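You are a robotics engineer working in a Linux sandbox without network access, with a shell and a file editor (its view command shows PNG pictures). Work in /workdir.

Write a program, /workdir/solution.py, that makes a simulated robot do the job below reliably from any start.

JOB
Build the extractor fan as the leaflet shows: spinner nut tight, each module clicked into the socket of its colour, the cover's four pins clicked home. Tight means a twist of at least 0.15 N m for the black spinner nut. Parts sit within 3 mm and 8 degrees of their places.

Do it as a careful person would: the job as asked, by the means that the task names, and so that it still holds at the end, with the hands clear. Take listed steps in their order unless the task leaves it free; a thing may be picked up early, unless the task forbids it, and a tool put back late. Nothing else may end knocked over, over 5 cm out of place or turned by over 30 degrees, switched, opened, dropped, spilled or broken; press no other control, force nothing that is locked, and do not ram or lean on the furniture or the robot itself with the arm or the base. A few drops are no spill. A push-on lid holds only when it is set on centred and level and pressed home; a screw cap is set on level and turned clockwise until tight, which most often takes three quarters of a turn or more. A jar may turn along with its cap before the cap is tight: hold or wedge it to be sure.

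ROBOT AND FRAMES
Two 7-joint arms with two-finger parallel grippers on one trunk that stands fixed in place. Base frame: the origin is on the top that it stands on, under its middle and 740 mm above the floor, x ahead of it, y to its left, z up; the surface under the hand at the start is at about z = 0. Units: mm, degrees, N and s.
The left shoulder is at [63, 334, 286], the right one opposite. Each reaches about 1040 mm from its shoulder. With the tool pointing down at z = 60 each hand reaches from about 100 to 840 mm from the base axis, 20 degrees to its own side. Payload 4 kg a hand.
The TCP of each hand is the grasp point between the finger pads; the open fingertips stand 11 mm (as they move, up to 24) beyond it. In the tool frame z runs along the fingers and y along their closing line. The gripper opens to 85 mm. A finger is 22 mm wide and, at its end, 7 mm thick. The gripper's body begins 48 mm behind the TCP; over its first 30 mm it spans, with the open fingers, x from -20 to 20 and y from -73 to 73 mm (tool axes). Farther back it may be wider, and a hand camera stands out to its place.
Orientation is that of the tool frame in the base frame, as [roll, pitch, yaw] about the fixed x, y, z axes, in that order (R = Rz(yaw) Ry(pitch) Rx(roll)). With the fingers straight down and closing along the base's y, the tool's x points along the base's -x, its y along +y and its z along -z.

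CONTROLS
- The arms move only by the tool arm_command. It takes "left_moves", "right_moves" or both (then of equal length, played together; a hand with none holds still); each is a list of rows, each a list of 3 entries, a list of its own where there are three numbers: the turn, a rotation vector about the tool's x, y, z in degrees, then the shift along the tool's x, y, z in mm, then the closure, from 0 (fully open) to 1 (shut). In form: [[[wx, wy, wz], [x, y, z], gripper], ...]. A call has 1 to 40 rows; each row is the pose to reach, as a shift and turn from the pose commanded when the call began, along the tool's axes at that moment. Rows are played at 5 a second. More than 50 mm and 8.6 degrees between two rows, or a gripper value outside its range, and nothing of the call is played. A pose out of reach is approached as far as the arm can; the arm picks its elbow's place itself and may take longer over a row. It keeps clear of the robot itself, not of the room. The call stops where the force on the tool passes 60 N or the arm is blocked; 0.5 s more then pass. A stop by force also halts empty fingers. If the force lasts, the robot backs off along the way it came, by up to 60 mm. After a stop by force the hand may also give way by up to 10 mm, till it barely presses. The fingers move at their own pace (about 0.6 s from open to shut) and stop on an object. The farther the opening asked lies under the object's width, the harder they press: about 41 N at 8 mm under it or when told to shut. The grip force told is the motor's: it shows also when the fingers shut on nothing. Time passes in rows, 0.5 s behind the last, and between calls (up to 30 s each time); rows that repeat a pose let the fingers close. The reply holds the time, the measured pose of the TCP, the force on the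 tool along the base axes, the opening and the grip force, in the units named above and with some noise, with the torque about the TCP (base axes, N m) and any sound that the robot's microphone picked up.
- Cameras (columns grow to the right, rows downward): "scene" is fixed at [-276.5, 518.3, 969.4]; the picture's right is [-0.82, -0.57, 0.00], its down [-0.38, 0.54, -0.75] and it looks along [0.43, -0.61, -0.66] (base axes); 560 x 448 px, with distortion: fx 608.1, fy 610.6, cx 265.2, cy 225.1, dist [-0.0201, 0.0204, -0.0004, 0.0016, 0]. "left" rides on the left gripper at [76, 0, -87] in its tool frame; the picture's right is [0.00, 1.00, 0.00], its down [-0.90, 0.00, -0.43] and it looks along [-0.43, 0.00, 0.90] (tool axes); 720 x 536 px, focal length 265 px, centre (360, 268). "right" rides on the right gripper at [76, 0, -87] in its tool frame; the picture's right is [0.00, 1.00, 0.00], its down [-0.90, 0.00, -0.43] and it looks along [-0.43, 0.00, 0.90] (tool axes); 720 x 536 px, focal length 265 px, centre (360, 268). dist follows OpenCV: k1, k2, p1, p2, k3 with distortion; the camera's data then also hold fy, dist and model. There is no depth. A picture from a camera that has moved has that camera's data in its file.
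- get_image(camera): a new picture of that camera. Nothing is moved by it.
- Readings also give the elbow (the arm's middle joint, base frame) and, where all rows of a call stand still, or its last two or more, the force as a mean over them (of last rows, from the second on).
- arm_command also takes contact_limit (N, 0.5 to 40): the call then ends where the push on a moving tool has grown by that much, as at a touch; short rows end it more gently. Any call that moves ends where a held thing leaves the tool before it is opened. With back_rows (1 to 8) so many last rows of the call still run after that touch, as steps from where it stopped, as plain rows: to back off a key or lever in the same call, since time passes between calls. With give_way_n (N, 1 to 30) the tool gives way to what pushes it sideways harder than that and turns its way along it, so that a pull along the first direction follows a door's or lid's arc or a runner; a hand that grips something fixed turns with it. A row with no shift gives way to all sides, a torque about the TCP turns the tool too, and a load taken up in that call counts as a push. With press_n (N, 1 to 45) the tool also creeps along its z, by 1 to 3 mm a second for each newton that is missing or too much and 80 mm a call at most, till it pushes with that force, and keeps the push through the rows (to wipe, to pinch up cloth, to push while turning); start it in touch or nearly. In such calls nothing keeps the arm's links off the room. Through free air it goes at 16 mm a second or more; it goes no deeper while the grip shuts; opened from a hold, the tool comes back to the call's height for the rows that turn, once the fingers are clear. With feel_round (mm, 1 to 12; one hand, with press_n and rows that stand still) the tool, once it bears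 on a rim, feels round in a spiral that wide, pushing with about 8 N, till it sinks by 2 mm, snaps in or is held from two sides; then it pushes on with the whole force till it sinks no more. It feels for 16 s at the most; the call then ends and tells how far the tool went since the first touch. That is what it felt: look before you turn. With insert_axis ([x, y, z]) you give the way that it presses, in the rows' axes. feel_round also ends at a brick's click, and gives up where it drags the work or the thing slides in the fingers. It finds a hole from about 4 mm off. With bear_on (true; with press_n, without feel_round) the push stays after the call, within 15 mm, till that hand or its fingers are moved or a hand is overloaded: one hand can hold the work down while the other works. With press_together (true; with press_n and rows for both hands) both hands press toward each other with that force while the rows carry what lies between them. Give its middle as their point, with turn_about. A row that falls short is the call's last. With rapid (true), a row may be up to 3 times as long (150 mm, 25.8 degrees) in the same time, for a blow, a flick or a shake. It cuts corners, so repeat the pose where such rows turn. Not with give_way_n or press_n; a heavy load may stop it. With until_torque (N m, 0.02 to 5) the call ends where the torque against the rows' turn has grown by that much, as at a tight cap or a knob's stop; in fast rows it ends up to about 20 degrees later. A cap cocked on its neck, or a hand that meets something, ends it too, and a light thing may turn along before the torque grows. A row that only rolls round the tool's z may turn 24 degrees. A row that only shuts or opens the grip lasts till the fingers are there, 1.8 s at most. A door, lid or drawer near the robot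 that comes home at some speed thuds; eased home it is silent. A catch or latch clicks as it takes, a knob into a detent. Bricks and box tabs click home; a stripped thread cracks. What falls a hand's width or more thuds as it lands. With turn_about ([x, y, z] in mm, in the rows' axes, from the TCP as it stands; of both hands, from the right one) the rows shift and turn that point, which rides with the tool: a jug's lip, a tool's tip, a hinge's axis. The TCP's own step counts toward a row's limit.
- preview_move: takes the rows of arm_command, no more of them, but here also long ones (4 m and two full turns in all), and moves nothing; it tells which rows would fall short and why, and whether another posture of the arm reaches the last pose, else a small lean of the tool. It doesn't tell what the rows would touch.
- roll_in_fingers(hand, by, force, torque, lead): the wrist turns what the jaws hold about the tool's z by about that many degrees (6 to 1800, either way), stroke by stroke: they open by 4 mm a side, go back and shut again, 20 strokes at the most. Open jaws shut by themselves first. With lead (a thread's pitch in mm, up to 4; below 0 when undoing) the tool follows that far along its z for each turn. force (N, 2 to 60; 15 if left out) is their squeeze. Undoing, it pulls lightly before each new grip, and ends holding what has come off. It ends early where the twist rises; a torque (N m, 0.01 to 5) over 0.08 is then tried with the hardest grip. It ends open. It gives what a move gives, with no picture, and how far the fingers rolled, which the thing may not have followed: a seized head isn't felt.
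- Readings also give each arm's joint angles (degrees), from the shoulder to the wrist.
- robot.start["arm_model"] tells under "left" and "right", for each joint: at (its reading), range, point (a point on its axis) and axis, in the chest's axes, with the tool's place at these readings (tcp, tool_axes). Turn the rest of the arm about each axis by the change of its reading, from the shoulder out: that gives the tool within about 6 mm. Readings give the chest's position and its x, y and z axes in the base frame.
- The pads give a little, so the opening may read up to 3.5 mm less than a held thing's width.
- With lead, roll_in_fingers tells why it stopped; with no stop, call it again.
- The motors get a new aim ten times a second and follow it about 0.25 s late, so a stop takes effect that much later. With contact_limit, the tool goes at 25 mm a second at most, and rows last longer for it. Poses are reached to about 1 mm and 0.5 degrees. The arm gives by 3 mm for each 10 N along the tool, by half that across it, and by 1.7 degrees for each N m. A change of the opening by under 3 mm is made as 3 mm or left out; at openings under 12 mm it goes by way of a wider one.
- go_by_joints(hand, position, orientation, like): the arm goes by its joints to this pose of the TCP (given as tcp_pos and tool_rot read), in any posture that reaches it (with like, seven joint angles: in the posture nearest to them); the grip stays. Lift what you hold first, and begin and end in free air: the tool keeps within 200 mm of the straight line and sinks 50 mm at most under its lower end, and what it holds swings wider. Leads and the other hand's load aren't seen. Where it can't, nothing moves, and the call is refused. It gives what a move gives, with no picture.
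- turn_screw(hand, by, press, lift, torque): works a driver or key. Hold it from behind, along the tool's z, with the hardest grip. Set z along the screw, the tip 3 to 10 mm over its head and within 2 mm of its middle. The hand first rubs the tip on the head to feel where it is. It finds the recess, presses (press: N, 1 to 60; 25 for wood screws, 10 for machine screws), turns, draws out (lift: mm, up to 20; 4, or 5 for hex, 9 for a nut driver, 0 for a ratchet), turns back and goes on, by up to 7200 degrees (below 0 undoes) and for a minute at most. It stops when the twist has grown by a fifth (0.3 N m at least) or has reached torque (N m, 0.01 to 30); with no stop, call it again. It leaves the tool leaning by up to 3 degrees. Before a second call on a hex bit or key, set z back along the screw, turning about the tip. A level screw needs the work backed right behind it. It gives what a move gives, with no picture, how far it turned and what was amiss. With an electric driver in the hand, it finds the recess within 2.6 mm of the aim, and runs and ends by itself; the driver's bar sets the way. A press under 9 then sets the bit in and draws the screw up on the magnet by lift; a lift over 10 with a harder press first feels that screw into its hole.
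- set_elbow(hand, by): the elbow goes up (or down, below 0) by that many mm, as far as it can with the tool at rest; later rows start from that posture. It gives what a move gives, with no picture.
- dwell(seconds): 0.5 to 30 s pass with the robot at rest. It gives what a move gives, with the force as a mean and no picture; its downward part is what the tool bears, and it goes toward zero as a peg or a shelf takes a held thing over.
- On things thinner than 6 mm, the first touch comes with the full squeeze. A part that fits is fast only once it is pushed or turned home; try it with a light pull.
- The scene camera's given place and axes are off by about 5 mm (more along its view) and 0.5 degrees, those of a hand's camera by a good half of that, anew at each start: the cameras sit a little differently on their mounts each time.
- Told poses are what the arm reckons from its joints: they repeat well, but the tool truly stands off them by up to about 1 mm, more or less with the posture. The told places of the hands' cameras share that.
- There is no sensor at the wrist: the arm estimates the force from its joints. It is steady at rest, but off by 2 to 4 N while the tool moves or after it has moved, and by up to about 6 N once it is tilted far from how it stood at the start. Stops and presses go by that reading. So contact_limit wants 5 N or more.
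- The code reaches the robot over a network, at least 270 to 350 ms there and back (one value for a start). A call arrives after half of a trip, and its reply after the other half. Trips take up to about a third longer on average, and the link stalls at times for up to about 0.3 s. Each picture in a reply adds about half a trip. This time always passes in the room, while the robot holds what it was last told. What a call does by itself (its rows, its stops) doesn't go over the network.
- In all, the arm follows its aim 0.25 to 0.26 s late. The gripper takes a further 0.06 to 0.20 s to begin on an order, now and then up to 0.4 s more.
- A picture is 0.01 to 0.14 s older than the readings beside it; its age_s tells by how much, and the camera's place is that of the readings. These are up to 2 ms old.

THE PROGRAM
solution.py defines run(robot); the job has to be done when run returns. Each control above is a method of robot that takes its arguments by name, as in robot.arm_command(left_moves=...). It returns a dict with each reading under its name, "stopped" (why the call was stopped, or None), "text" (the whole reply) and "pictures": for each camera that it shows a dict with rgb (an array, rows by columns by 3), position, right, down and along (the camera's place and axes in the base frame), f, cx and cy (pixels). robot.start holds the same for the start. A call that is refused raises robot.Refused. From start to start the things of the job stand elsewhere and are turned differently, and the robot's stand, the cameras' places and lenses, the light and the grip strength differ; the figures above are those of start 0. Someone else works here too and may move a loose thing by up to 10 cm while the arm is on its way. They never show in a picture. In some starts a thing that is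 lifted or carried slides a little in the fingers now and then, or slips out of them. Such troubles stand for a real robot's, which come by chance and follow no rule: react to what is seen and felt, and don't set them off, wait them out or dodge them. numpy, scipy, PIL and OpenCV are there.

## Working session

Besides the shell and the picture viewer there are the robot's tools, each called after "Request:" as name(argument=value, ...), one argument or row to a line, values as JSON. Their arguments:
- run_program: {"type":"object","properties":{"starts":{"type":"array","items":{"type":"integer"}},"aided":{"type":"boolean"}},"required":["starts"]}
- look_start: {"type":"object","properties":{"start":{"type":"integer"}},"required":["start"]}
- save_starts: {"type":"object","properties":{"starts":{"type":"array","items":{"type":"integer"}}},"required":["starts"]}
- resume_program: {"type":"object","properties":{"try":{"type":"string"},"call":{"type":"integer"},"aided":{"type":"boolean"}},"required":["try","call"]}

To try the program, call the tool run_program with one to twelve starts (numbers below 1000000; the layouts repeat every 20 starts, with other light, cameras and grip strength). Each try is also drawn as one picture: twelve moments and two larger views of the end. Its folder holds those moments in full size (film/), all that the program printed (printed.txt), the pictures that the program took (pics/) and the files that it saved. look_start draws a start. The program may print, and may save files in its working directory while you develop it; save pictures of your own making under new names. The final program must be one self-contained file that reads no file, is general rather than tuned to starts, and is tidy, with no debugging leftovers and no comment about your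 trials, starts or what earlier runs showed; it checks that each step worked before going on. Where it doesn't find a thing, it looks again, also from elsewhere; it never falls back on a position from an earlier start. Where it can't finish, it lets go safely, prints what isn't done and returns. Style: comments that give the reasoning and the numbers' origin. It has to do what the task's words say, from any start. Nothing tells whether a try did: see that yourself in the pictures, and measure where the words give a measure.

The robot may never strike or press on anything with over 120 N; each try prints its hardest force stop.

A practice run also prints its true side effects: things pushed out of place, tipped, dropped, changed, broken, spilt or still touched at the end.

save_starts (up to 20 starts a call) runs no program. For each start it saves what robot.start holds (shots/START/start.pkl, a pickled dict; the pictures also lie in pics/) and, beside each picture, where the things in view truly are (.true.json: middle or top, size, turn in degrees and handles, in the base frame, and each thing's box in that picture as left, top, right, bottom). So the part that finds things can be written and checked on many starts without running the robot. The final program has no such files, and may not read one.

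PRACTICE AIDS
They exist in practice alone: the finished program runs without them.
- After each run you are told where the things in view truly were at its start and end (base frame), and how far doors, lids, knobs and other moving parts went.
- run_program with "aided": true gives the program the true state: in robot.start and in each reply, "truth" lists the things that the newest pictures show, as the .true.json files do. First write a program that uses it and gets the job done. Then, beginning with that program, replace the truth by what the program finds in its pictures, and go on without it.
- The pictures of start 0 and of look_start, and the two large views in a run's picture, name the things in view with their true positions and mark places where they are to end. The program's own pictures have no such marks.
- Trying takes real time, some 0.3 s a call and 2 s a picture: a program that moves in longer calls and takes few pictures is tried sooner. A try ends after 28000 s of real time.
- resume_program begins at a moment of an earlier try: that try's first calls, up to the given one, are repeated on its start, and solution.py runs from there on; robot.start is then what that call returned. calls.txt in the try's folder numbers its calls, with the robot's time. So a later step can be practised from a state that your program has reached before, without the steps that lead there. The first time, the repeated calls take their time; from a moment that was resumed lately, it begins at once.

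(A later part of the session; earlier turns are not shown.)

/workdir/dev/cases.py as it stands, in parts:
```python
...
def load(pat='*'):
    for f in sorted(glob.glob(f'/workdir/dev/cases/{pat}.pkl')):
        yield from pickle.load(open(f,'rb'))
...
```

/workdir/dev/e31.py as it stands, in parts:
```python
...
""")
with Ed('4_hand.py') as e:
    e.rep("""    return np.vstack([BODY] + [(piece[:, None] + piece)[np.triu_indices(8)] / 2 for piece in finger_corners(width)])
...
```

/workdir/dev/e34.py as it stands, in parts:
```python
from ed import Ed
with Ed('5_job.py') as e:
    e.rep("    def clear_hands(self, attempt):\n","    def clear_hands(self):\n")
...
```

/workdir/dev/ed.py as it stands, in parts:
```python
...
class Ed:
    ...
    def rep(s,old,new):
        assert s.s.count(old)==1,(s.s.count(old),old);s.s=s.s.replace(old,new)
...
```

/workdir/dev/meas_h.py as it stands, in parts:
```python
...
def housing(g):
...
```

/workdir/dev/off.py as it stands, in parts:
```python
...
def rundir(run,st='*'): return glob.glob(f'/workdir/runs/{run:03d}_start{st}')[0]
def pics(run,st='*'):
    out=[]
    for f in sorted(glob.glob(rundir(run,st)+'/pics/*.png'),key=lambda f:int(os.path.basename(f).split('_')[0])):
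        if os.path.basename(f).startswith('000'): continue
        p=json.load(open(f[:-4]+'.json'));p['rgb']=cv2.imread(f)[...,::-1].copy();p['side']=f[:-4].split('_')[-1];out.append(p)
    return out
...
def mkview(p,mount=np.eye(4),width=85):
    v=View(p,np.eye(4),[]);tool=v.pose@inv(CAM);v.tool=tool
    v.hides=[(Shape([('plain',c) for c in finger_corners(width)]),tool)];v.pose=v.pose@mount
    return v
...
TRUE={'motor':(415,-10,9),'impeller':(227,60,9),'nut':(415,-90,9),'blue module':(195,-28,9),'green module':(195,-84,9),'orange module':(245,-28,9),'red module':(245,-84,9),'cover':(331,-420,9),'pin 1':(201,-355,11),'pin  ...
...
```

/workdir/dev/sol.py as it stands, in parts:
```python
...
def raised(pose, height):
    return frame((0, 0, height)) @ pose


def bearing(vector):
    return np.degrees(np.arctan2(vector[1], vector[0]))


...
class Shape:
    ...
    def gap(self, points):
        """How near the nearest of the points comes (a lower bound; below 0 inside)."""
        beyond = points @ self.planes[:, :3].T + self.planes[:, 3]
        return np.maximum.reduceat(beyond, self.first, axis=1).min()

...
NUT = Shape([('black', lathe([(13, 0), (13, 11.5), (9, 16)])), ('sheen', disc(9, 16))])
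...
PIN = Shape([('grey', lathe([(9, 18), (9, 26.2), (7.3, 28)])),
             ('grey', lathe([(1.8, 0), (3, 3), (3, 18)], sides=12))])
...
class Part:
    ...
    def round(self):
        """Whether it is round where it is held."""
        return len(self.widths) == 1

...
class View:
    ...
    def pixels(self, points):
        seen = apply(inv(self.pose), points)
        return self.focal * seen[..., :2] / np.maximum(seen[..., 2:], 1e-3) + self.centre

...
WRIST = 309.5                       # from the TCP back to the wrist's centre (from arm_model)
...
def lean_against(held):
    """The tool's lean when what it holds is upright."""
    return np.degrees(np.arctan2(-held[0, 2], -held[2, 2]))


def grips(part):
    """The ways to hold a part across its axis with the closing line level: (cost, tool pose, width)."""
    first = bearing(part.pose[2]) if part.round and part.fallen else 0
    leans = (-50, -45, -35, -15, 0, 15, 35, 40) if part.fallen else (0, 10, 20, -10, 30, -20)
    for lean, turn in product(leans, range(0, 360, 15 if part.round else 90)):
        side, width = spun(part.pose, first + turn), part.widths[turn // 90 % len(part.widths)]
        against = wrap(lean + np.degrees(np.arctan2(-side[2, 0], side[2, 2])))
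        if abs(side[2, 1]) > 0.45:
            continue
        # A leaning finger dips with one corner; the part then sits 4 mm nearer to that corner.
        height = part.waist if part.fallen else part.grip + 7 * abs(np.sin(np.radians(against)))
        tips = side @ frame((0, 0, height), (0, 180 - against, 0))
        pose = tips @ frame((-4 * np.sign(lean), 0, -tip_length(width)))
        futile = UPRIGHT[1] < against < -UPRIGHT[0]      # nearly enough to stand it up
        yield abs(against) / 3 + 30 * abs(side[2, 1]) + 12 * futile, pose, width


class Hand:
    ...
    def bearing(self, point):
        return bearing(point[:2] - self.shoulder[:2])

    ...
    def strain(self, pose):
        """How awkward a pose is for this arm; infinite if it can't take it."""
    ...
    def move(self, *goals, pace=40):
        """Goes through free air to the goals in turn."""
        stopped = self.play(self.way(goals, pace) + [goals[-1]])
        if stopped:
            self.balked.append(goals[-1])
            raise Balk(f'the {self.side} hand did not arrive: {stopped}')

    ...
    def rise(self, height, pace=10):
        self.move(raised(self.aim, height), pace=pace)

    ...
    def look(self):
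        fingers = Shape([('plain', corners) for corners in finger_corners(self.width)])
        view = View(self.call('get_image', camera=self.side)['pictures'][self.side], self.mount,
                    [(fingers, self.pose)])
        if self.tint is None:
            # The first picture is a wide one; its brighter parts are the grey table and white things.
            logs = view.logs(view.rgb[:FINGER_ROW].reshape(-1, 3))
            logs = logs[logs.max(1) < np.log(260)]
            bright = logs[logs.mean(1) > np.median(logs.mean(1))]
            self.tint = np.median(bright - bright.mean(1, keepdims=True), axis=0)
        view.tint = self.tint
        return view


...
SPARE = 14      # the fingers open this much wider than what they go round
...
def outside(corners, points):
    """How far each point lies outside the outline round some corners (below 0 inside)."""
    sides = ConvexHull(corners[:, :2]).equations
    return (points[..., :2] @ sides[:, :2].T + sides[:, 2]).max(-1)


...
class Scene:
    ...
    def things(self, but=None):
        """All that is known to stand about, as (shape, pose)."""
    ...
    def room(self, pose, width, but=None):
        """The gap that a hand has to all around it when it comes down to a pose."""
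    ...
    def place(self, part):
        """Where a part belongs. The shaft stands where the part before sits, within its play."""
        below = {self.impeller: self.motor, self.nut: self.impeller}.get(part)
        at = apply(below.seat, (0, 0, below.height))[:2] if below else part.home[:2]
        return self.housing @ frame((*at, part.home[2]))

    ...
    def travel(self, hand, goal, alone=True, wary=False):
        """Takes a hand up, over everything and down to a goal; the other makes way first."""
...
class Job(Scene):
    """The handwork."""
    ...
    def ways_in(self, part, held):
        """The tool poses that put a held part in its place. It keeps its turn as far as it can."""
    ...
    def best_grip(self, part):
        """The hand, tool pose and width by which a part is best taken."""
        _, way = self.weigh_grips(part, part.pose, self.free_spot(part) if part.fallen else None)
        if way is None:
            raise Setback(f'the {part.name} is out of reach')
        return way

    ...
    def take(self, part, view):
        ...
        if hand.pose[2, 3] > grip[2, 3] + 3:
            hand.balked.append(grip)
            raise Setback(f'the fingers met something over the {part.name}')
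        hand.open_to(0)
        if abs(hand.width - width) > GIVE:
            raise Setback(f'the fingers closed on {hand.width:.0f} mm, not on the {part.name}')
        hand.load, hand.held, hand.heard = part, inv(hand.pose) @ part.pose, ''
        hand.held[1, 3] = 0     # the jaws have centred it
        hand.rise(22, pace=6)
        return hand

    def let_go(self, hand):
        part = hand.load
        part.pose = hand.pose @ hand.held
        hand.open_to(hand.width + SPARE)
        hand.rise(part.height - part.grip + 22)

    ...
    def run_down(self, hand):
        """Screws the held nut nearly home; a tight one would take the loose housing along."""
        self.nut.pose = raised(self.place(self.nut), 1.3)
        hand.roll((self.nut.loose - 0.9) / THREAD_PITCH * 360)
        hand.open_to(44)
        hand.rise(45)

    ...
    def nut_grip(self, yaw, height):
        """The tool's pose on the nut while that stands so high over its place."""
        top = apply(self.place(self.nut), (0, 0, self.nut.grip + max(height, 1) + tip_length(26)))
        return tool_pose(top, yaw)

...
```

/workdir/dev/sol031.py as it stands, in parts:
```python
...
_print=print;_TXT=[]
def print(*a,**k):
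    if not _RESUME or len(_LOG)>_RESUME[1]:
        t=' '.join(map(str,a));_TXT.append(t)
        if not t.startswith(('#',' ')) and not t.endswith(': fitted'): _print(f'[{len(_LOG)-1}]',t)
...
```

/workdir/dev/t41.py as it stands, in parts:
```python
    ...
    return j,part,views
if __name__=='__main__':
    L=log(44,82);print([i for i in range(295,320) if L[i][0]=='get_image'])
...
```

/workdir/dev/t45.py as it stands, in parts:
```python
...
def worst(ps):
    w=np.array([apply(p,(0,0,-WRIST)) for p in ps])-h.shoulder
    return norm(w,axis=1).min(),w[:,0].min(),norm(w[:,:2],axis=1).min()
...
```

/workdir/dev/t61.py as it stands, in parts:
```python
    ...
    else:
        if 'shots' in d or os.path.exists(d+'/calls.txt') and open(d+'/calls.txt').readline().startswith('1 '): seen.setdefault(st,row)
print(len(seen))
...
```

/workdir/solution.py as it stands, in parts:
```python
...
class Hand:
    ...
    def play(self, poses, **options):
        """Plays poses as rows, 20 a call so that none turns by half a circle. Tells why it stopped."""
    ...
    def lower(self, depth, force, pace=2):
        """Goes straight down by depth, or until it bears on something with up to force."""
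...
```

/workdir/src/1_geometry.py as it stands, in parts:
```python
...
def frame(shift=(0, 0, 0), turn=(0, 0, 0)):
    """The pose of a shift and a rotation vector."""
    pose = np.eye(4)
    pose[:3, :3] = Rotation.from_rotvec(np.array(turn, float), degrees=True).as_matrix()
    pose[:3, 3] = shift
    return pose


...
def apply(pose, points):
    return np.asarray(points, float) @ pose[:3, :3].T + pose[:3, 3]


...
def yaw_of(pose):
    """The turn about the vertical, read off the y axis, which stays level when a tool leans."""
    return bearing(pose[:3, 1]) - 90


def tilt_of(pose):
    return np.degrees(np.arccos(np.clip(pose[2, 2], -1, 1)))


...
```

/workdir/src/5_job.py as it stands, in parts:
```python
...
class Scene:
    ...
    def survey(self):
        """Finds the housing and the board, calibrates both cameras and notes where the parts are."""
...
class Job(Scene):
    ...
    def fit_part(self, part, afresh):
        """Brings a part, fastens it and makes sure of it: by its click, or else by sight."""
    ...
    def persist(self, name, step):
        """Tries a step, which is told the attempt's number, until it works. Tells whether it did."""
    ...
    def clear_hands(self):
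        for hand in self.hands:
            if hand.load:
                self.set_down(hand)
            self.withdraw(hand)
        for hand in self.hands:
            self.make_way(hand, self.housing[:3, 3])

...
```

View /workdir/runs/059_start515/film.png

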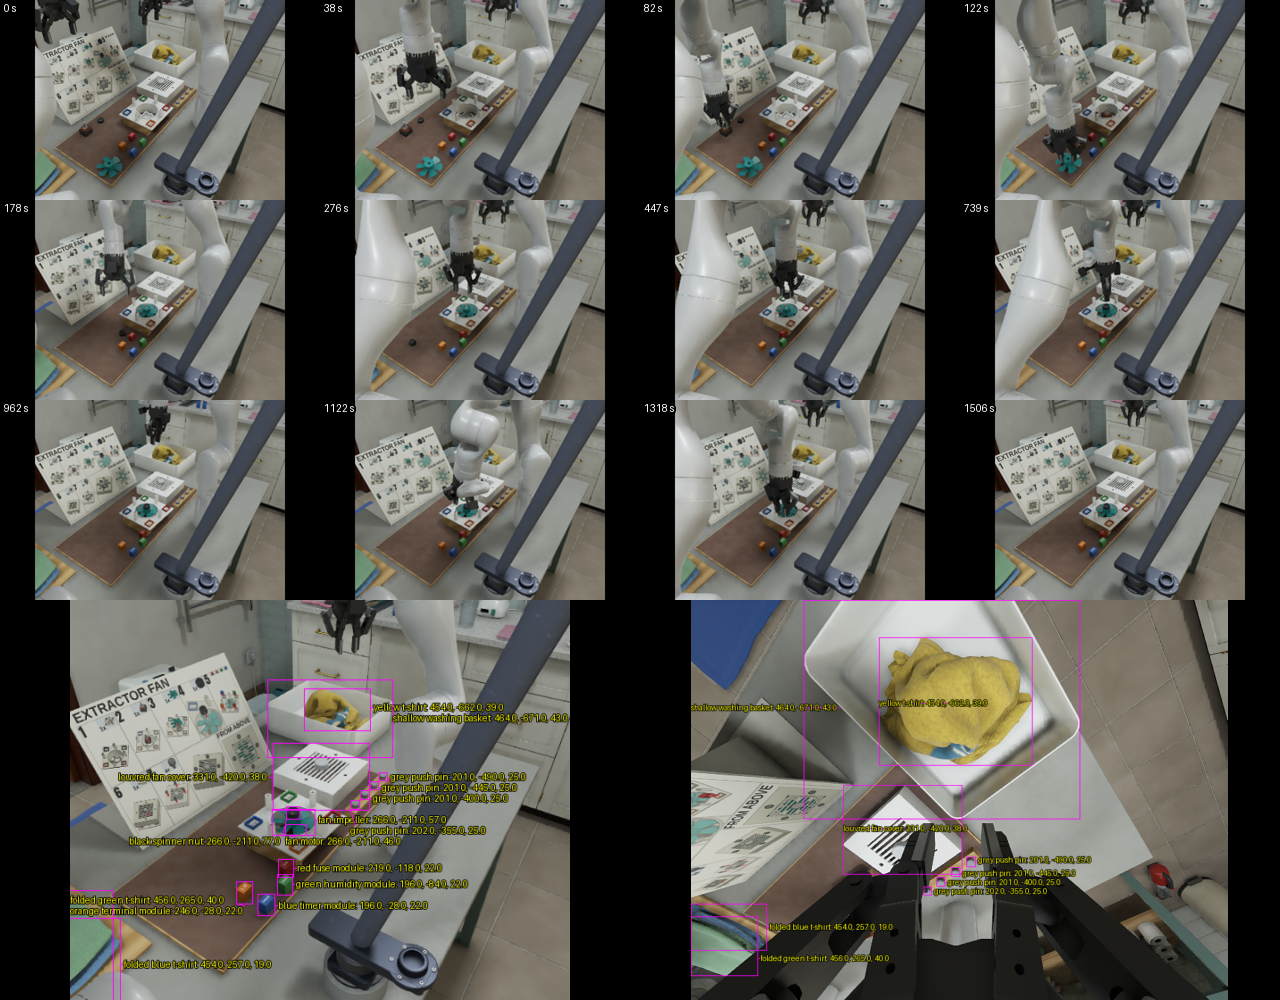

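```bash
cd /workdir/dev; cat > t64.py <<'E'
from off import *
def sheet(run,st,lo,hi,target,half,k,cols,name,near=260):
    d=rundir(run,st);calls=[l.split() for l in open(d+'/calls.txt')];looks=[int(c[0]) for c in calls if c[-1]=='get_image']
    fs=[f for f in sorted(glob.glob(d+'/pics/*.png'),key=lambda f:int(os.path.basename(f).split('_')[0])) if not os.path.basename(f).startswith('000')]
    ims=[]
    for n,f in zip(looks,fs):
        if not lo<=n<=hi: continue
        p=json.load(open(f[:-4]+'.json'));p['rgb']=cv2.imread(f)[...,::-1].copy();v=mkview(p)
        u=v.pixels(np.array(target,float));dist=norm(v.pose[:3,3]-target)
        if not(10<u[0]<710 and 10<u[1]<400) or dist>near: continue
        h=int(half*265/dist);im=cv2.getRectSubPix(p['rgb'],(2*h,2*h),(float(u[0]),float(u[1])));im=cv2.resize(im,(k,k),interpolation=cv2.INTER_CUBIC)
        cv2.putText(im,f"{n}{f.split('_')[-1][0]}",(3,16),0,0.55,(255,255,0),2);ims.append(im)
    ims=ims[:cols*4];ims+=[np.zeros_like(ims[0])]*(-len(ims)%cols)
    cv2.imwrite(name,np.vstack([np.hstack(ims[i:i+cols]) for i in range(0,len(ims),cols)])[...,::-1])
if __name__=='__main__':
    sheet(59,515,60,260,(230,-95,25),75,210,6,'o.png',420)
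    sheet(59,517,255,374,(332,-212,98),28,210,6,'o2.png',260)
E
python t64.py; sed -n 255,292p ../runs/059_start517/calls.txt | awk '{printf "%s:%s:%s ",$1,$2,substr($4,1,3)}'
```

```text
255:679.5:arm 256:679.9:get 257:681.6:arm 258:686.6:arm 259:688.3:arm 260:690.2:arm 261:690.7:get 262:693.6:arm 263:694.0:get 264:698.2:arm 265:702.3:arm 266:702.7:get 267:704.6:arm 268:706.0:set 269:708.1:arm 270:708.5:get 271:710.1:arm 272:711.8:arm 273:713.5:arm 274:715.5:arm 275:719.0:arm 276:720.8:arm 277:721.1:get 278:722.9:arm 279:723.3:get 280:724.8:arm 281:727.4:arm 282:730.2:arm 283:732.0:arm 284:734.0:arm 285:737.0:arm 286:737.4:get 287:739.1:arm 288:742.9:arm 289:744.6:arm 290:747.2:arm 291:747.6:get 292:749.2:arm 
```

View /workdir/dev/o.png

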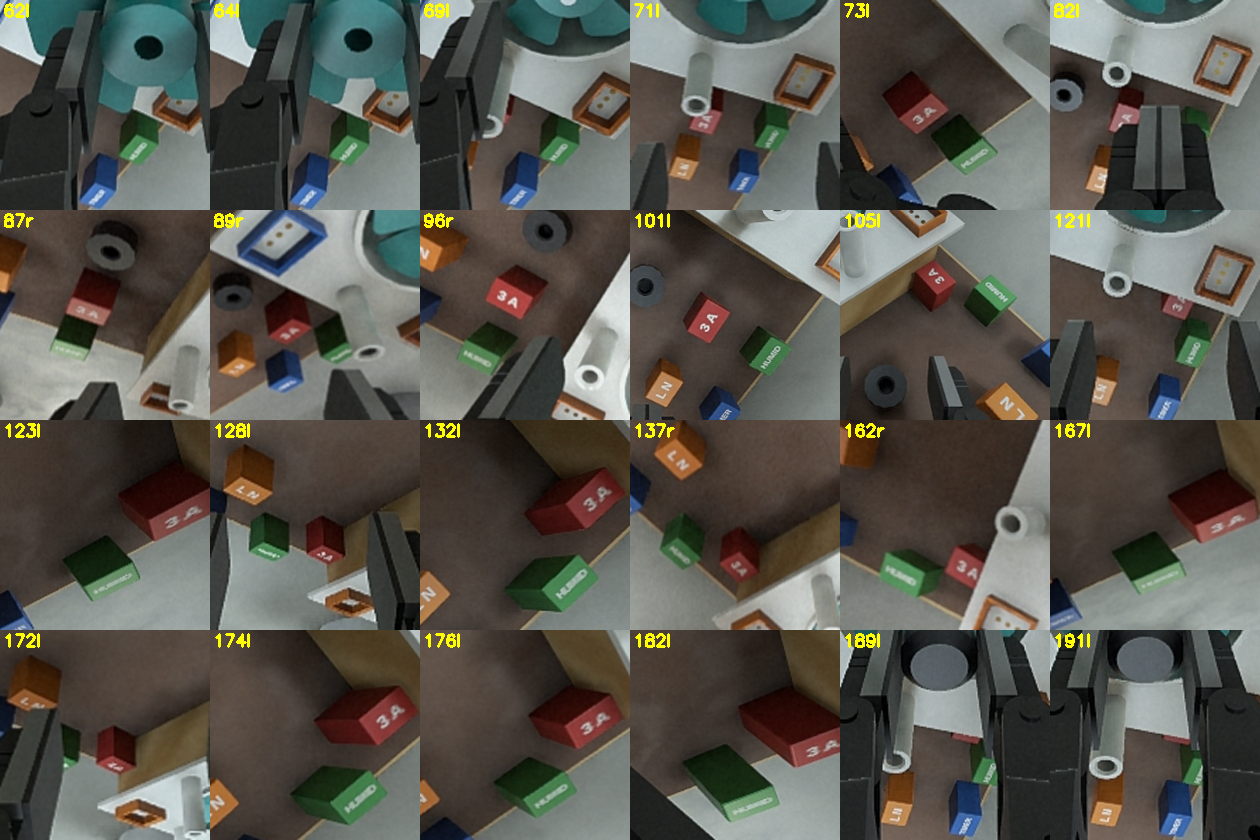

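View /workdir/dev/o2.png

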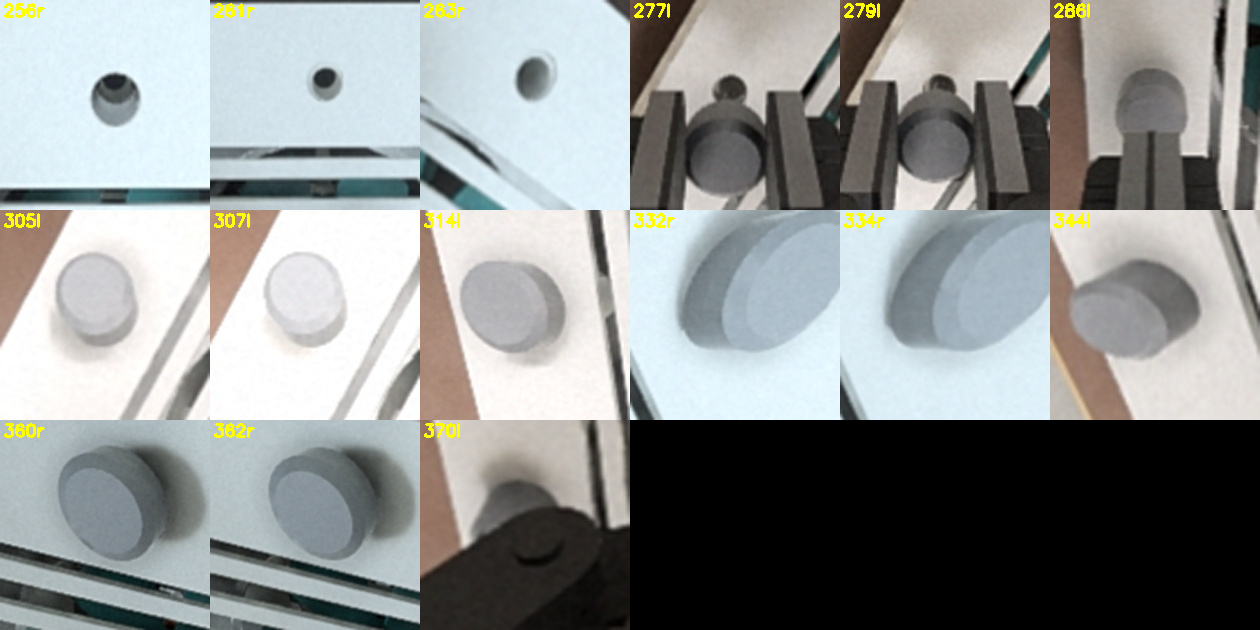

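```bash
cd /workdir/dev; cat > t65.py <<'E'
from off import *
class R:
    start=pickle.load(open('/workdir/shots/15/start.pkl','rb'))
def scene(at,yaw,name='red module'):
    j=Job(R());j.housing=frame((266,-211,53),(0,0,-2));j.board=np.array([(180,-520),(450,-520),(450,100),(180,100.)])
    j.rack=frame((201,-422,9),(0,0,90))
    for p in j.parts: p.pose=frame(TRUE[p.name])
    order=[p.name for p in j.parts]
    for p in j.parts[:order.index(name)]: p.seat=frame(p.home)
    p=j.parts[order.index(name)];p.pose=frame((*at,9),(0,0,yaw));return j,p
if __name__=='__main__':
    j,p=scene((219,-118),-2)
    rows=[]
    for (c,g,w),h in product(grips(p),j.hands):
        held=inv(g)@p.pose;s=h.strain(g);r=j.room(g,w+SPARE,but=p);s2=min(map(h.strain,j.ways_in(p,held)))
        wr=apply(g,(0,0,-WRIST))
        rows.append((c+s+max(0,8-r)**2/4+s2,h.side,round(yaw_of(g)),round(lean_against(held)),w,round(c,1),round(s,1),round(r,1),[round(j.room(g,w+k,but=p),1) for k in(8,5)],round(s2,1),wr.round()))
    for r in sorted(rows,key=lambda r:r[0])[:14]: print(round(r[0],1),*r[1:])
    print('by room')
    for r in sorted(rows,key=lambda r:-r[7])[:12]: print(round(r[0],1),*r[1:])
E
python t65.py; sed -n '/^class Shape/,/^def lathe/p' ../src/1_geometry.py | grep -n -A8 "def gap"; python - <<'E'
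import sys;sys.path.insert(0,'/workdir/dev')
from off import *
d=rundir(59,515);calls=[l.split() for l in open(d+'/calls.txt')];looks=[int(c[0]) for c in calls if c[-1]=='get_image']
fs=[f for f in sorted(glob.glob(d+'/pics/*.png'),key=lambda f:int(os.path.basename(f).split('_')[0])) if not os.path.basename(f).startswith('000')]
for n,f in zip(looks,fs):
    if 235<n<420:
        p=json.load(open(f[:-4]+'.json'));p['rgb']=np.zeros((2,2,3));t=mkview(p).tool
        if t[2,3]<110: print(n,f[-9:-4],t[:3,3].round(),round(yaw_of(t)),round(180-tilt_of(t)))
E
```

```text
17.3 left 88 0 18 0.0 0.1 0.3 [np.float64(0.3), np.float64(0.3)] 2.4 [ 219. -118.  354.]
33.2 right -92 30 18 10.0 0.1 -1.3 [np.float64(-1.5), np.float64(-1.6)] 1.5 [225.  45. 315.]
34.6 left 88 -20 18 6.7 0.1 -2.5 [np.float64(-2.7), np.float64(-2.7)] 0.0 [223.  -8. 338.]
36.2 left 88 -10 18 3.3 0.1 -3.3 [np.float64(-3.4), np.float64(-3.4)] 0.7 [221. -64. 351.]
100.7 left -182 0 24 0.0 0.6 -11.7 [np.float64(-12.7), np.float64(-11.8)] 3.1 [ 219. -118.  354.]
101.4 left -182 10 24 3.3 0.5 -11.7 [np.float64(-12.7), np.float64(-11.8)] 0.6 [ 273. -120.  351.]
102.3 left -2 0 24 0.0 1.5 -11.7 [np.float64(-12.7), np.float64(-11.8)] 3.8 [ 219. -118.  354.]
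103.5 left -2 -10 24 3.3 1.7 -11.7 [np.float64(-12.7), np.float64(-11.8)] 1.5 [ 273. -120.  351.]
104.6 left -182 20 24 6.7 0.4 -11.7 [np.float64(-12.7), np.float64(-11.8)] 0.5 [ 329. -122.  338.]
105.3 right -182 20 24 6.7 0.2 -11.7 [np.float64(-12.7), np.float64(-11.8)] 1.5 [ 329. -122.  338.]
107.2 left -2 -20 24 6.7 1.9 -11.7 [np.float64(-12.7), np.float64(-11.8)] 1.6 [ 329. -122.  338.]
107.4 right -182 30 24 10.0 0.1 -11.7 [np.float64(-12.7), np.float64(-11.8)] 0.2 [ 382. -124.  315.]
110.1 left -182 30 24 10.0 0.3 -11.7 [np.float64(-12.7), np.float64(-11.8)] 2.8 [ 382. -124.  315.]
inf right -2 0 24 0.0 3.5 -11.7 [np.float64(-12.7), np.float64(-11.8)] inf [ 219. -118.  354.]
by room
17.3 left 88 0 18 0.0 0.1 0.3 [np.float64(0.3), np.float64(0.3)] 2.4 [ 219. -118.  354.]
inf right 88 0 18 0.0 inf 0.3 [np.float64(0.3), np.float64(0.3)] inf [ 219. -118.  354.]
inf left -92 0 18 0.0 inf 0.3 [np.float64(0.3), np.float64(0.3)] inf [ 219. -118.  354.]
inf right -92 0 18 0.0 1.8 0.3 [np.float64(0.3), np.float64(0.3)] inf [ 219. -118.  354.]
inf left -92 30 18 10.0 inf -1.3 [np.float64(-1.5), np.float64(-1.6)] inf [225.  45. 315.]
33.2 right -92 30 18 10.0 0.1 -1.3 [np.float64(-1.5), np.float64(-1.6)] 1.5 [225.  45. 315.]
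inf left 88 20 18 6.7 0.9 -2.0 [np.float64(-1.9), np.float64(-1.8)] inf [ 215. -228.  338.]
inf right 88 20 18 6.7 inf -2.0 [np.float64(-1.9), np.float64(-1.8)] inf [ 215. -228.  338.]
inf left -92 -20 18 6.7 inf -2.0 [np.float64(-1.9), np.float64(-1.8)] inf [ 215. -228.  338.]
inf right -92 -20 18 6.7 inf -2.0 [np.float64(-1.9), np.float64(-1.8)] inf [ 215. -228.  338.]
inf left -92 20 18 6.7 inf -2.5 [np.float64(-2.7), np.float64(-2.7)] inf [223.  -8. 338.]
inf right -92 20 18 6.7 0.1 -2.5 [np.float64(-2.7), np.float64(-2.7)] inf [223.  -8. 338.]
20:    def gap(self, points):
21-        """How near the nearest of the points comes (a lower bound; below 0 inside)."""
22-        beyond = points @ self.planes[:, :3].T + self.planes[:, 3]
23-        return np.maximum.reduceat(beyond, self.first, axis=1).min()
24-
25-    def cast(self, eye, points):
26-        """For the rays from eye to points: the share of the way to the first hit, and its stuff."""
27-        rate = (points - eye) @ self.planes[:, :3].T
28-        rate[abs(rate) < 1e-9] = 1e-9
249 _left [ 220. -120.   76.] 89 0
257 _left [ 220. -119.   76.] 89 0
265 _left [ 221. -119.   76.] 89 0
277 right [ 217. -111.   76.] -90 30
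306 _left [ 218. -119.   76.] 88 0
332 right [ 217. -109.   76.] -91 30
357 _left [ 218. -119.   76.] 89 0
385 right [ 217. -110.   77.] -92 30
410 _left [ 219. -119.   77.] 88 0
```

```bash
cd /workdir; sed -n 236,312p runs/059_start515/calls.txt | awk '{printf "%s:%s:%s ",$1,$2,substr($4,1,3)}'; cd dev; python - <<'E'
from t64 import *
sheet(59,515,240,340,(222,-120,35),60,280,5,'o.png',260)
E
```

```text
236:716.0:arm 237:728.1:rol 238:729.6:arm 239:731.6:arm 240:733.1:arm 241:735.5:arm 242:739.2:arm 243:739.5:get 244:744.5:arm 245:744.9:get 246:747.9:arm 247:748.2:get 248:751.0:arm 249:751.4:get 250:753.0:arm 251:755.5:arm 252:757.7:arm 253:758.0:get 254:760.6:arm 255:761.0:get 256:763.8:arm 257:764.2:get 258:765.9:arm 259:768.3:arm 260:770.4:arm 261:770.7:get 262:773.2:arm 263:773.6:get 264:776.3:arm 265:776.7:get 266:778.9:arm 267:781.4:arm 268:783.5:arm 269:783.8:get 270:787.9:arm 271:791.8:arm 272:792.1:get 273:795.0:arm 274:796.2:arm 275:797.5:set 276:801.0:arm 277:801.3:get 278:803.1:arm 279:804.7:arm 280:807.1:arm 281:808.5:arm 282:810.2:set 283:813.9:arm 284:814.2:get 285:817.2:arm 286:817.6:get 287:821.6:arm 288:821.9:get 289:826.9:arm 290:828.9:arm 291:829.3:get 292:830.7:arm 293:831.8:set 294:835.6:arm 295:836.0:get 296:843.6:arm 297:845.5:arm 298:846.8:arm 299:848.0:set 300:852.1:arm 301:852.4:get 302:855.0:arm 303:857.0:arm 304:860.9:arm 305:861.9:arm 306:862.2:get 307:863.9:arm 308:866.1:arm 309:868.2:arm 310:868.5:get 311:873.1:arm 312:877.5:arm 
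```

View /workdir/dev/o.png

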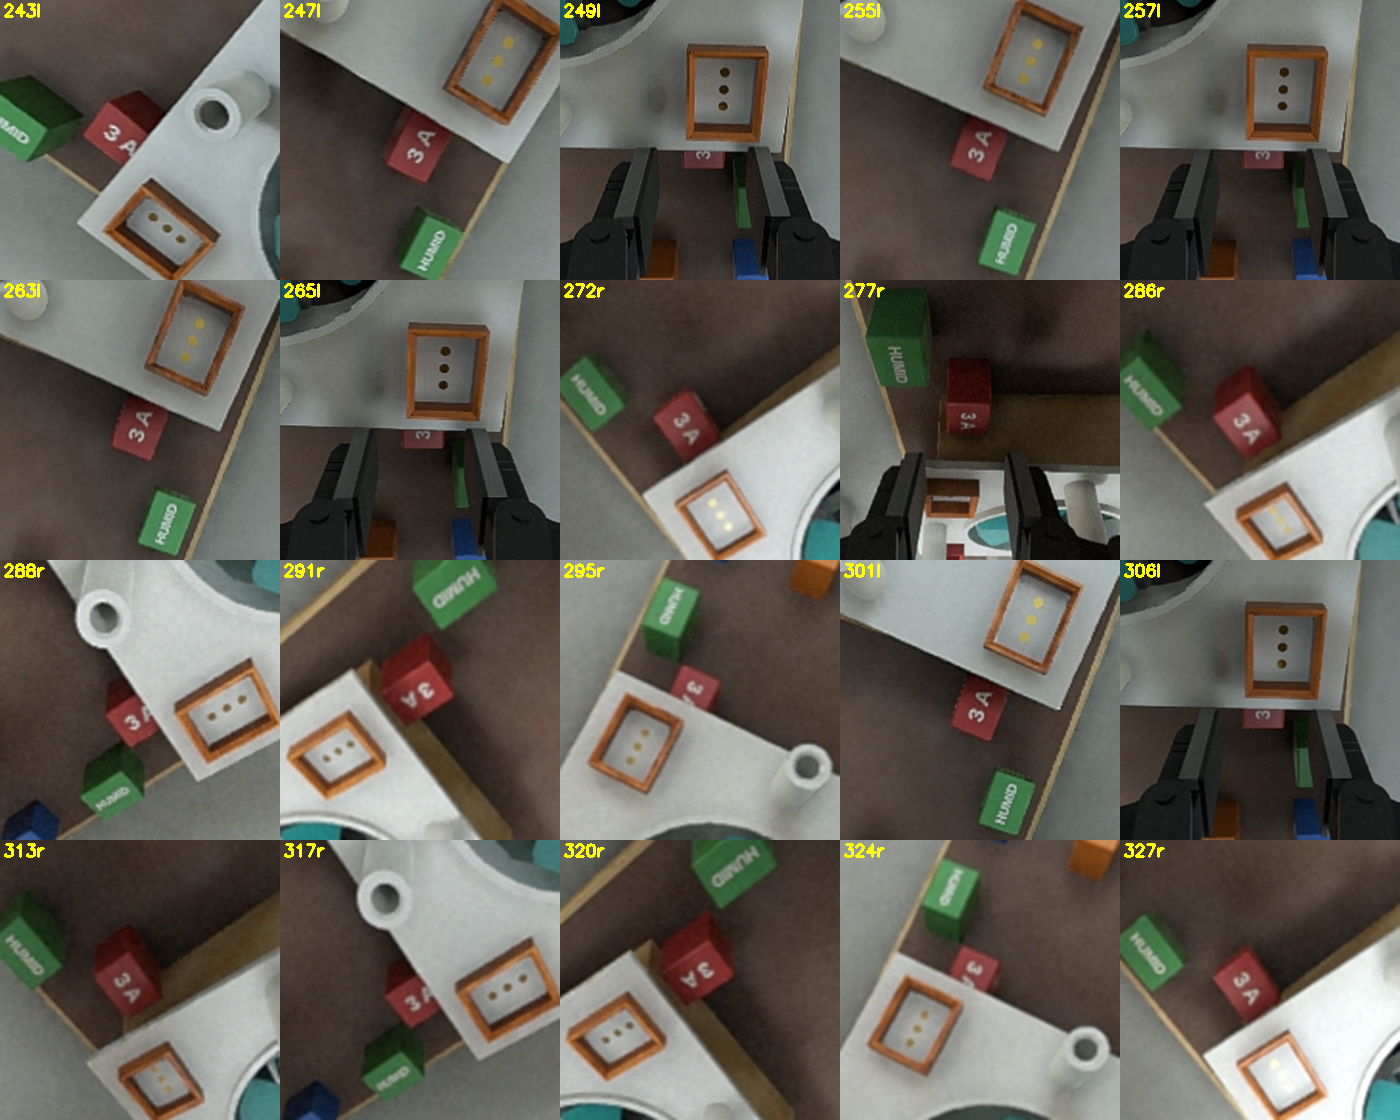

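```bash
cd /workdir/dev; cp -r ../src src_059; cat > t66.py <<'E'
from t65 import *
rng=np.random.default_rng(1)
for name in sys.argv[1:]:
    rooms=[];worst=[]
    while len(rooms)<150:
        r,a=100*np.sqrt(rng.random()),rng.random()*6.283;at=np.add(TRUE[name][:2],(r*np.cos(a),r*np.sin(a)));yaw=rng.uniform(-15,15)
        j,p=scene(at,yaw,name)
        pts=apply(p.pose,p.shape.corners)
        if outside(j.board,pts).max()>0: continue
        pts=np.vstack([pts+(0,0,u) for u in(0,10,20,30,40)])
        if min(s.gap(apply(inv(w),pts)) for s,w in j.things(but=p))<0.5 or min(p.shape.gap(apply(inv(p.pose)@w,s.corners)) for s,w in j.things(but=p))<0.5: continue
        h,g,w=j.best_grip(p);rm=j.room(g,w+SPARE,but=p);rooms.append(rm)
        worst.append((round(float(rm),1),at.round().tolist(),round(yaw),h.side[0],round(lean_against(inv(g)@p.pose))))
    rooms=np.array(rooms);print(name,'<0',(rooms<0).sum(),'<2',(rooms<2).sum(),'<4',(rooms<4).sum(),sorted(worst)[:4],flush=True)
E
echo before; timeout 250 python t66.py 'red module' 'green module' nut motor impeller
python - <<'E'
from ed import Ed
with Ed('4_hand.py') as e:
    e.rep('''    for lean, turn in product(leans, range(0, 360, 15 if part.round else 90)):
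''','''    # A low, narrow part that stands beside something tall can be taken with one side of the pads.
    shifts = (0, -8, 8) if (part.shape is NUT or not part.round) and not part.fallen else (0,)
    for lean, turn, shift in product(leans, range(0, 360, 15 if part.round else 90), shifts):
''')
    e.rep("        if abs(side[2, 1]) > 0.45:\n","        if abs(side[2, 1]) > 0.45 or shift * lean > 0:\n")
    e.rep("        tips = side @ frame((0, 0, height), (0, 180 - against, 0))","        tips = side @ frame((shift, 0, height), (0, 180 - against, 0))")
    e.rep("        yield abs(against) / 3 + 30 * abs(side[2, 1]) + 12 * futile, pose, width","        yield abs(against) / 3 + 30 * abs(side[2, 1]) + 12 * futile + 0.7 * abs(shift), pose, width")
with Ed('5_job.py') as e:
    e.rep('''        hand.rise(22, pace=6)
        return hand
''','''        # From the board, it is first drawn a little away from whatever made the grip lopsided.
        standing = part.shape is not PIN and not part.fallen and part.pose[2, 3] < self.level + 5
        aside = 0.4 * standing * (grip - part.pose)[:2, 3]
        hand.move(*(frame((*aside, up)) @ hand.aim for up in (5, 22)), pace=6)
        return hand
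''')
    e.rep('''        self.nut.pose = raised(self.place(self.nut), 1.3)
''','''        if norm(hand.held[:2, 3]) > 3 or abs(lean_against(hand.held)) > 5:      # it must be on the tool's axis
            self.let_go(hand)
            yaw = hand.bearing(self.housing[:3, 3]) + 180
            self.travel(hand, self.nut_grip(yaw, self.nut.loose + 20))
            hand.move(self.nut_grip(yaw, self.nut.loose), pace=6)
        self.nut.pose = raised(self.place(self.nut), 1.3)
''')
E
cat ../src/[1-9]_*.py > sol.py; awk 'length>110{print FILENAME": "FNR}' sol.py; python t65.py | head -5; echo after; timeout 280 python t66.py 'red module' 'green module' nut
```

```text
before
red module <0 6 <2 16 <4 37 [(-1.6, [215.0, -52.0], -15, 'l', -10), (-1.0, [311.0, -117.0], -15, 'l', 0), (-0.8, [242.0, -117.0], -5, 'l', 0), (-0.4, [214.0, -111.0], -14, 'l', -20)]
green module <0 1 <2 7 <4 22 [(-1.9, [214.0, -51.0], 14, 'l', -10), (0.6, [270.0, -115.0], -12, 'l', 0), (1.2, [227.0, -116.0], 0, 'l', 0), (1.3, [196.0, -111.0], -12, 'l', 0)]
nut <0 1 <2 1 <4 4 [(-0.2, [363.0, -170.0], 5, 'l', 0), (2.7, [366.0, -157.0], -10, 'l', 10), (3.0, [319.0, -116.0], -4, 'l', -10), (3.3, [335.0, -118.0], -10, 'r', 20)]
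motor <0 0 <2 0 <4 0 [(9.4, [427.0, 23.0], 11, 'l', 0), (10.2, [425.0, 66.0], -3, 'l', 0), (14.8, [428.0, 3.0], -11, 'l', 0), (14.9, [381.0, -86.0], -14, 'l', 0)]
impeller <0 0 <2 0 <4 0 [(7.4, [287.0, 5.0], -7, 'l', 0), (7.5, [295.0, -9.0], -6, 'l', 0), (7.8, [288.0, 13.0], 8, 'l', 0), (7.9, [276.0, 20.0], 6, 'l', 0)]
sol.py: 1349
12.1 left 88 -10 18 8.9 0.1 4.7 [np.float64(4.6), np.float64(4.6)] 0.3 [221. -56. 351.]
15.4 left 88 -20 18 12.3 0.1 4.5 [np.float64(4.2), np.float64(4.0)] 0.0 [223.   0. 338.]
16.4 left 88 0 18 5.6 0.1 2.2 [np.float64(2.3), np.float64(2.3)] 2.2 [ 219. -110.  354.]
17.3 left 88 0 18 0.0 0.1 0.3 [np.float64(0.3), np.float64(0.3)] 2.4 [ 219. -118.  354.]
22.9 right -92 30 18 15.6 0.1 3.1 [np.float64(2.7), np.float64(2.6)] 1.3 [225.  53. 315.]
after
red module <0 1 <2 3 <4 23 [(-0.4, [214.0, -111.0], -14, 'l', -20), (0.6, [217.0, -46.0], -3, 'l', 0), (1.1, [223.0, -43.0], -11, 'l', 10), (2.1, [217.0, -60.0], -5, 'l', 0)]
green module <0 0 <2 0 <4 7 [(2.2, [214.0, -51.0], 14, 'l', 0), (3.2, [223.0, -113.0], -2, 'l', 0), (3.3, [217.0, -8.0], -5, 'l', -10), (3.7, [216.0, -10.0], 9, 'l', 0)]
nut <0 0 <2 0 <4 2 [(2.7, [366.0, -157.0], -10, 'l', 10), (3.0, [319.0, -116.0], -4, 'l', -10), (4.6, [335.0, -118.0], -10, 'l', -10), (4.6, [363.0, -170.0], 5, 'l', 10)]
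```

```bash
cd /workdir/dev; python - <<'E'
from ed import Ed
with Ed('5_job.py') as e:
    e.rep('''        if norm(hand.held[:2, 3]) > 3 or abs(lean_against(hand.held)) > 5:      # it must be on the tool's axis
            self.let_go(hand)
''','''        if norm(hand.held[:2, 3]) > 3 or abs(lean_against(hand.held)) > 5:
            self.let_go(hand)       # it can be rolled only about the tool's axis, so it is gripped anew
''')
E
cd ..; dev/build.sh; cd dev; python - <<'E'
from t65 import *
for n in('nut','red module','green module','orange module','blue module'):
    j,p=scene(TRUE[n][:2],0,n);h,g,w=j.best_grip(p);print(n,h.side,(g-p.pose)[:2,3].round(1),round(lean_against(inv(g)@p.pose)),w,round(j.room(g,w+SPARE,but=p),1))
E
cd ..; cat >> solution.py <<'E'


def _run(r):
    old=_pk.load(open('/workdir/runs/058_start331/x_log.pkl','rb'))[0][2]
    _print('START',r.start['text'][:60],[l for l in r.start['text'].split('\n') if not l.startswith(('left_j','right_','chest','left_e'))])
    r.start={**old,**r.start,'arm_model':r.start.get('arm_model') or old['arm_model']}
    j=Job(r)
    for h in j.hands: h.closure=float(np.clip(1-h.width/85,0,1))
    if r.r.start['time_s']>743.5:
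        j.survey()
        for p in j.parts[:3]: p.seat=frame(p.home)
        for p in j.parts[3:5]:
            _print(p.name,j.persist(p.name,lambda a:j.fit_part(p,a%2==0)))
        j.clear_hands()
    else:
        h=j.hands[0];h.closure=1.0
        def tr():
            rep=r.get_image(camera='scene');rep2=r.get_image(camera='left')
            _print([(t['name'][:9],t['centre'],t.get('tilt')) for t in rep['truth']+rep2['truth'] if ('pin' in t['name'].split() or 'cover' in t['name']) and t['centre'][2]>60])
        h.play([h.pose]);h.rise(6);tr()
        for f in (14,22,31,40):
            h.heard='';h.lower(8+0.7*f,f);_print(f,h.pose[:3,3],repr(h.heard));h.rise(6);tr()
        h.rise(40)
ATTEMPTS=3
E
```

```text
1653 solution.py
nut left [0. 0.] 0 26 14.5
red module left [0. 0.] 0 18 11.0
green module left [0. 0.] 0 18 10.7
orange module left [ 0. -0.] 0 18 11.0
blue module left [ 0. -0.] 0 18 25.7
```

Request:
resume_program(
  try="059_start517",
  call=288,
  aided=true,
)

```text
start 517: the program ran to its end; ended at 773 s after 21 calls; force stops 0; side effects: none; picture: runs/060_start517/film.png
truly, at the start (base frame, mm): fan motor middle [415.0, -10.0, 42.0], turned -90.0 degrees; fan impeller middle [227.0, 60.0, 21.0], turned -90.0 degrees; louvred fan cover middle [331.0, -420.0, 38.0], turned -90.0 degrees; black spinner nut middle [415.0, -90.0, 17.0], turned -90.0 degrees; blue timer module middle [195.0, -28.0, 22.0], turned -90.0 degrees; green humidity module middle [195.0, -84.0, 22.0], turned -90.0 degrees; orange terminal module middle [245.0, -28.0, 22.0], turned -90.0 degrees; red fuse module middle [245.0, -84.0, 22.0], turned -90.0 degrees; grey push pin middle [201.0, -355.0, 25.0], turned -90.0 degrees; grey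 push pin middle [201.0, -400.0, 25.0], turned -90.0 degrees; grey push pin middle [201.0, -445.0, 25.0], turned -90.0 degrees; grey push pin middle [201.0, -490.0, 25.0], turned -90.0 degrees; extractor fan leaflet middle [593.0, -203.0, 133.0], turned -91.0 degrees; folded green t-shirt middle [456.0, 265.0, 40.0], turned -89.0 degrees; yellow t-shirt middle [413.0, -657.0, 39.0], its own corners (two of the hem, then the upper outer ends) [[405.0, -737.0, 6.0], [390.0, -661.0, 5.0], [511.0, -643.0, 5.0], [337.0, -715.0, 7.0]], the middle of its top edge [468.0, -566.0, 6.0], 17% lying open; fan housing middle [265.0, -210.0, 49.0], turned -90.0 degrees
truly, at the end (base frame, mm): fan motor middle [266.0, -211.0, 46.0], turned -92.0 degrees; fan impeller middle [266.0, -211.0, 57.0], turned -91.0 degrees; louvred fan cover middle [267.0, -211.0, 79.0], turned -92.0 degrees; black spinner nut middle [266.0, -211.0, 77.0], turned -121.0 degrees; green humidity module middle [323.0, -269.0, 66.0], turned -91.0 degrees; orange terminal module middle [210.0, -153.0, 66.0], turned -92.0 degrees; red fuse module middle [207.0, -265.0, 66.0], turned -92.0 degrees; grey push pin middle [332.0, -213.0, 90.0], turned -28.0 degrees; grey push pin middle [202.0, -400.0, 25.0], turned -90.0 degrees; grey push pin middle [202.0, -445.0, 25.0], turned -90.0 degrees; grey push pin middle [202.0, -490.0, 25.0], turned -90.0 degrees; fan housing middle [266.0, -211.0, 49.0], turned -92.0 degrees; brown work board middle [316.0, -210.0, 25.0], turned -90.0 degrees; yellow t-shirt middle [413.0, -657.0, 39.0], its own corners (two of the hem, then the upper outer ends) [[405.0, -737.0, 6.0], [390.0, -661.0, 5.0], [511.0, -643.0, 5.0], [337.0, -715.0, 7.0]], the middle of its top edge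 [468.0, -566.0, 6.0], 17% lying open; shallow washing basket middle [422.0, -666.0, 43.0], turned -92.0 degrees; extractor fan leaflet middle [593.0, -203.0, 133.0], turned -91.0 degrees
START time_s: 742.9
left_tcp_pos: [331.2, -211.2, 131.1]
left_tool ['time_s: 742.9', 'left_tcp_pos: [331.2, -211.2, 131.1]', 'left_tool_rot: [-179.9, -0.5, -91.3]', 'left_wrist_force: [-3.4, 1.4, -0.4]', 'left_moment: [-0.08, -0.47, -0.01]', 'left_grip_width: 0.0', 'left_finger_force: 26.4', "left joints allow a turn about the tool's z of: [180.0, -230.0]", 'heard: snap', "stopped in row 14 (left hand): the force on the tool changed by as much as was asked; the commanded pose now lies on the row's line, as far along as the tool got"]
[('louvred f', [267.0, -210.0, 79.0], 0), ('grey push', [332.0, -212.0, 92.0], 1), ('louvred f', [267.0, -210.0, 79.0], 0), ('grey push', [332.0, -212.0, 92.0], 1)]
14 [ 330.6 -210.7  129.5] ''
[('louvred f', [267.0, -210.0, 79.0], 0), ('grey push', [332.0, -212.0, 92.0], 1), ('louvred f', [267.0, -210.0, 79.0], 0), ('grey push', [332.0, -212.0, 92.0], 1)]
22 [ 330.8 -210.9  128.3] ''
[('louvred f', [267.0, -210.0, 79.0], 0), ('grey push', [332.0, -212.0, 90.0], 1), ('louvred f', [267.0, -210.0, 79.0], 0), ('grey push', [332.0, -212.0, 90.0], 1)]
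31 [ 331.6 -211.7  128.1] ''
[('louvred f', [267.0, -210.0, 79.0], 0), ('grey push', [332.0, -212.0, 90.0], 1), ('louvred f', [267.0, -210.0, 79.0], 0), ('grey push', [332.0, -212.0, 90.0], 1)]
40 [ 332.1 -211.6  127.9] ''
[('louvred f', [267.0, -211.0, 79.0], 0), ('grey push', [332.0, -213.0, 90.0], 0), ('louvred f', [267.0, -211.0, 79.0], 0), ('grey push', [332.0, -213.0, 90.0], 0)]
[21] real 76 cpu 1 fitted 0
```

Request:
resume_program(
  try="059_start515",
  call=244,
)

```text
start 515: the program ran to its end; ended at 970 s after 116 calls; force stops 0; side effects: none; picture: runs/061_start515/film.png
truly, at the start (base frame, mm): fan motor middle [415.0, -10.0, 42.0], turned -90.0 degrees; fan impeller middle [227.0, 60.0, 21.0], turned -90.0 degrees; louvred fan cover middle [331.0, -420.0, 38.0], turned -90.0 degrees; black spinner nut middle [415.0, -90.0, 17.0], turned -90.0 degrees; blue timer module middle [195.0, -28.0, 22.0], turned -90.0 degrees; green humidity module middle [195.0, -84.0, 22.0], turned -90.0 degrees; orange terminal module middle [245.0, -28.0, 22.0], turned -90.0 degrees; red fuse module middle [245.0, -84.0, 22.0], turned -90.0 degrees; grey push pin middle [201.0, -355.0, 25.0], turned -90.0 degrees; grey push pin middle [201.0, -400.0, 25.0], turned -90.0 degrees; grey push pin middle [201.0, -445.0, 25.0], turned -90.0 degrees; grey push pin middle [201.0, -490.0, 25.0], turned -90.0 degrees; yellow t-shirt middle [454.0, -662.0, 39.0], its own corners (two of the hem, then the upper outer ends) [[448.0, -743.0, 6.0], [431.0, -666.0, 5.0], [553.0, -647.0, 5.0], [380.0, -722.0, 7.0]], the middle of its top edge [508.0, -570.0, 6.0], 17% lying open; shallow washing basket middle [464.0, -671.0, 43.0], turned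 -91.0 degrees; extractor fan leaflet middle [588.0, -223.0, 133.0], turned -93.0 degrees; fan housing middle [265.0, -210.0, 49.0], turned -90.0 degrees
truly, at the end (base frame, mm): fan motor middle [267.0, -211.0, 46.0], turned -93.0 degrees; fan impeller middle [266.0, -211.0, 57.0], turned -95.0 degrees; louvred fan cover middle [331.0, -420.0, 38.0], turned -90.0 degrees; black spinner nut middle [267.0, -211.0, 77.0], turned -68.0 degrees; blue timer module middle [196.0, -28.0, 22.0], turned -90.0 degrees; green humidity module middle [322.0, -270.0, 66.0], turned -92.0 degrees; orange terminal module middle [246.0, -28.0, 22.0], turned -90.0 degrees; red fuse module middle [206.0, -264.0, 66.0], turned -94.0 degrees; grey push pin middle [201.0, -355.0, 25.0], turned -90.0 degrees; grey push pin middle [201.0, -400.0, 25.0], turned -90.0 degrees; grey push pin middle [201.0, -445.0, 25.0], turned -90.0 degrees; grey push pin middle [201.0, -490.0, 25.0], turned -90.0 degrees; folded green t-shirt middle [456.0, 265.0, 40.0], turned -89.0 degrees; yellow t-shirt middle [454.0, -662.0, 39.0], its own corners (two of the hem, then the upper outer ends) [[448.0, -743.0, 6.0], [431.0, -666.0, 5.0], [553.0, -647.0, 5.0], [380.0, -722.0, 7.0]], the middle of its top edge [508.0, -570.0, 6.0], 17% lying open; folded blue t-shirt middle [454.0, 257.0, 19.0], turned -91.0 degrees; shallow washing basket middle [464.0, -671.0, 43.0], turned -91.0 degrees
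START time_s: 744.5
left_tcp_pos: [259.3, -193.2, 195.3]
left_tool ['time_s: 744.5', 'left_tcp_pos: [259.3, -193.2, 195.3]', 'left_tool_rot: [179.7, 15.0, -69.0]', 'left_wrist_force: [-0.4, 0.3, 0.2]', 'left_mean force: [-0.23, 0.39, 0.24]', 'left_moment: [-0.17, -0.03, -0.21]', 'left_grip_width: 44.5', 'left_finger_force: 0.1', "left joints allow a turn about the tool's z of: [200.0, -190.0]"]
red module True
green module True
[116] real 304 cpu 14 fitted 0
```

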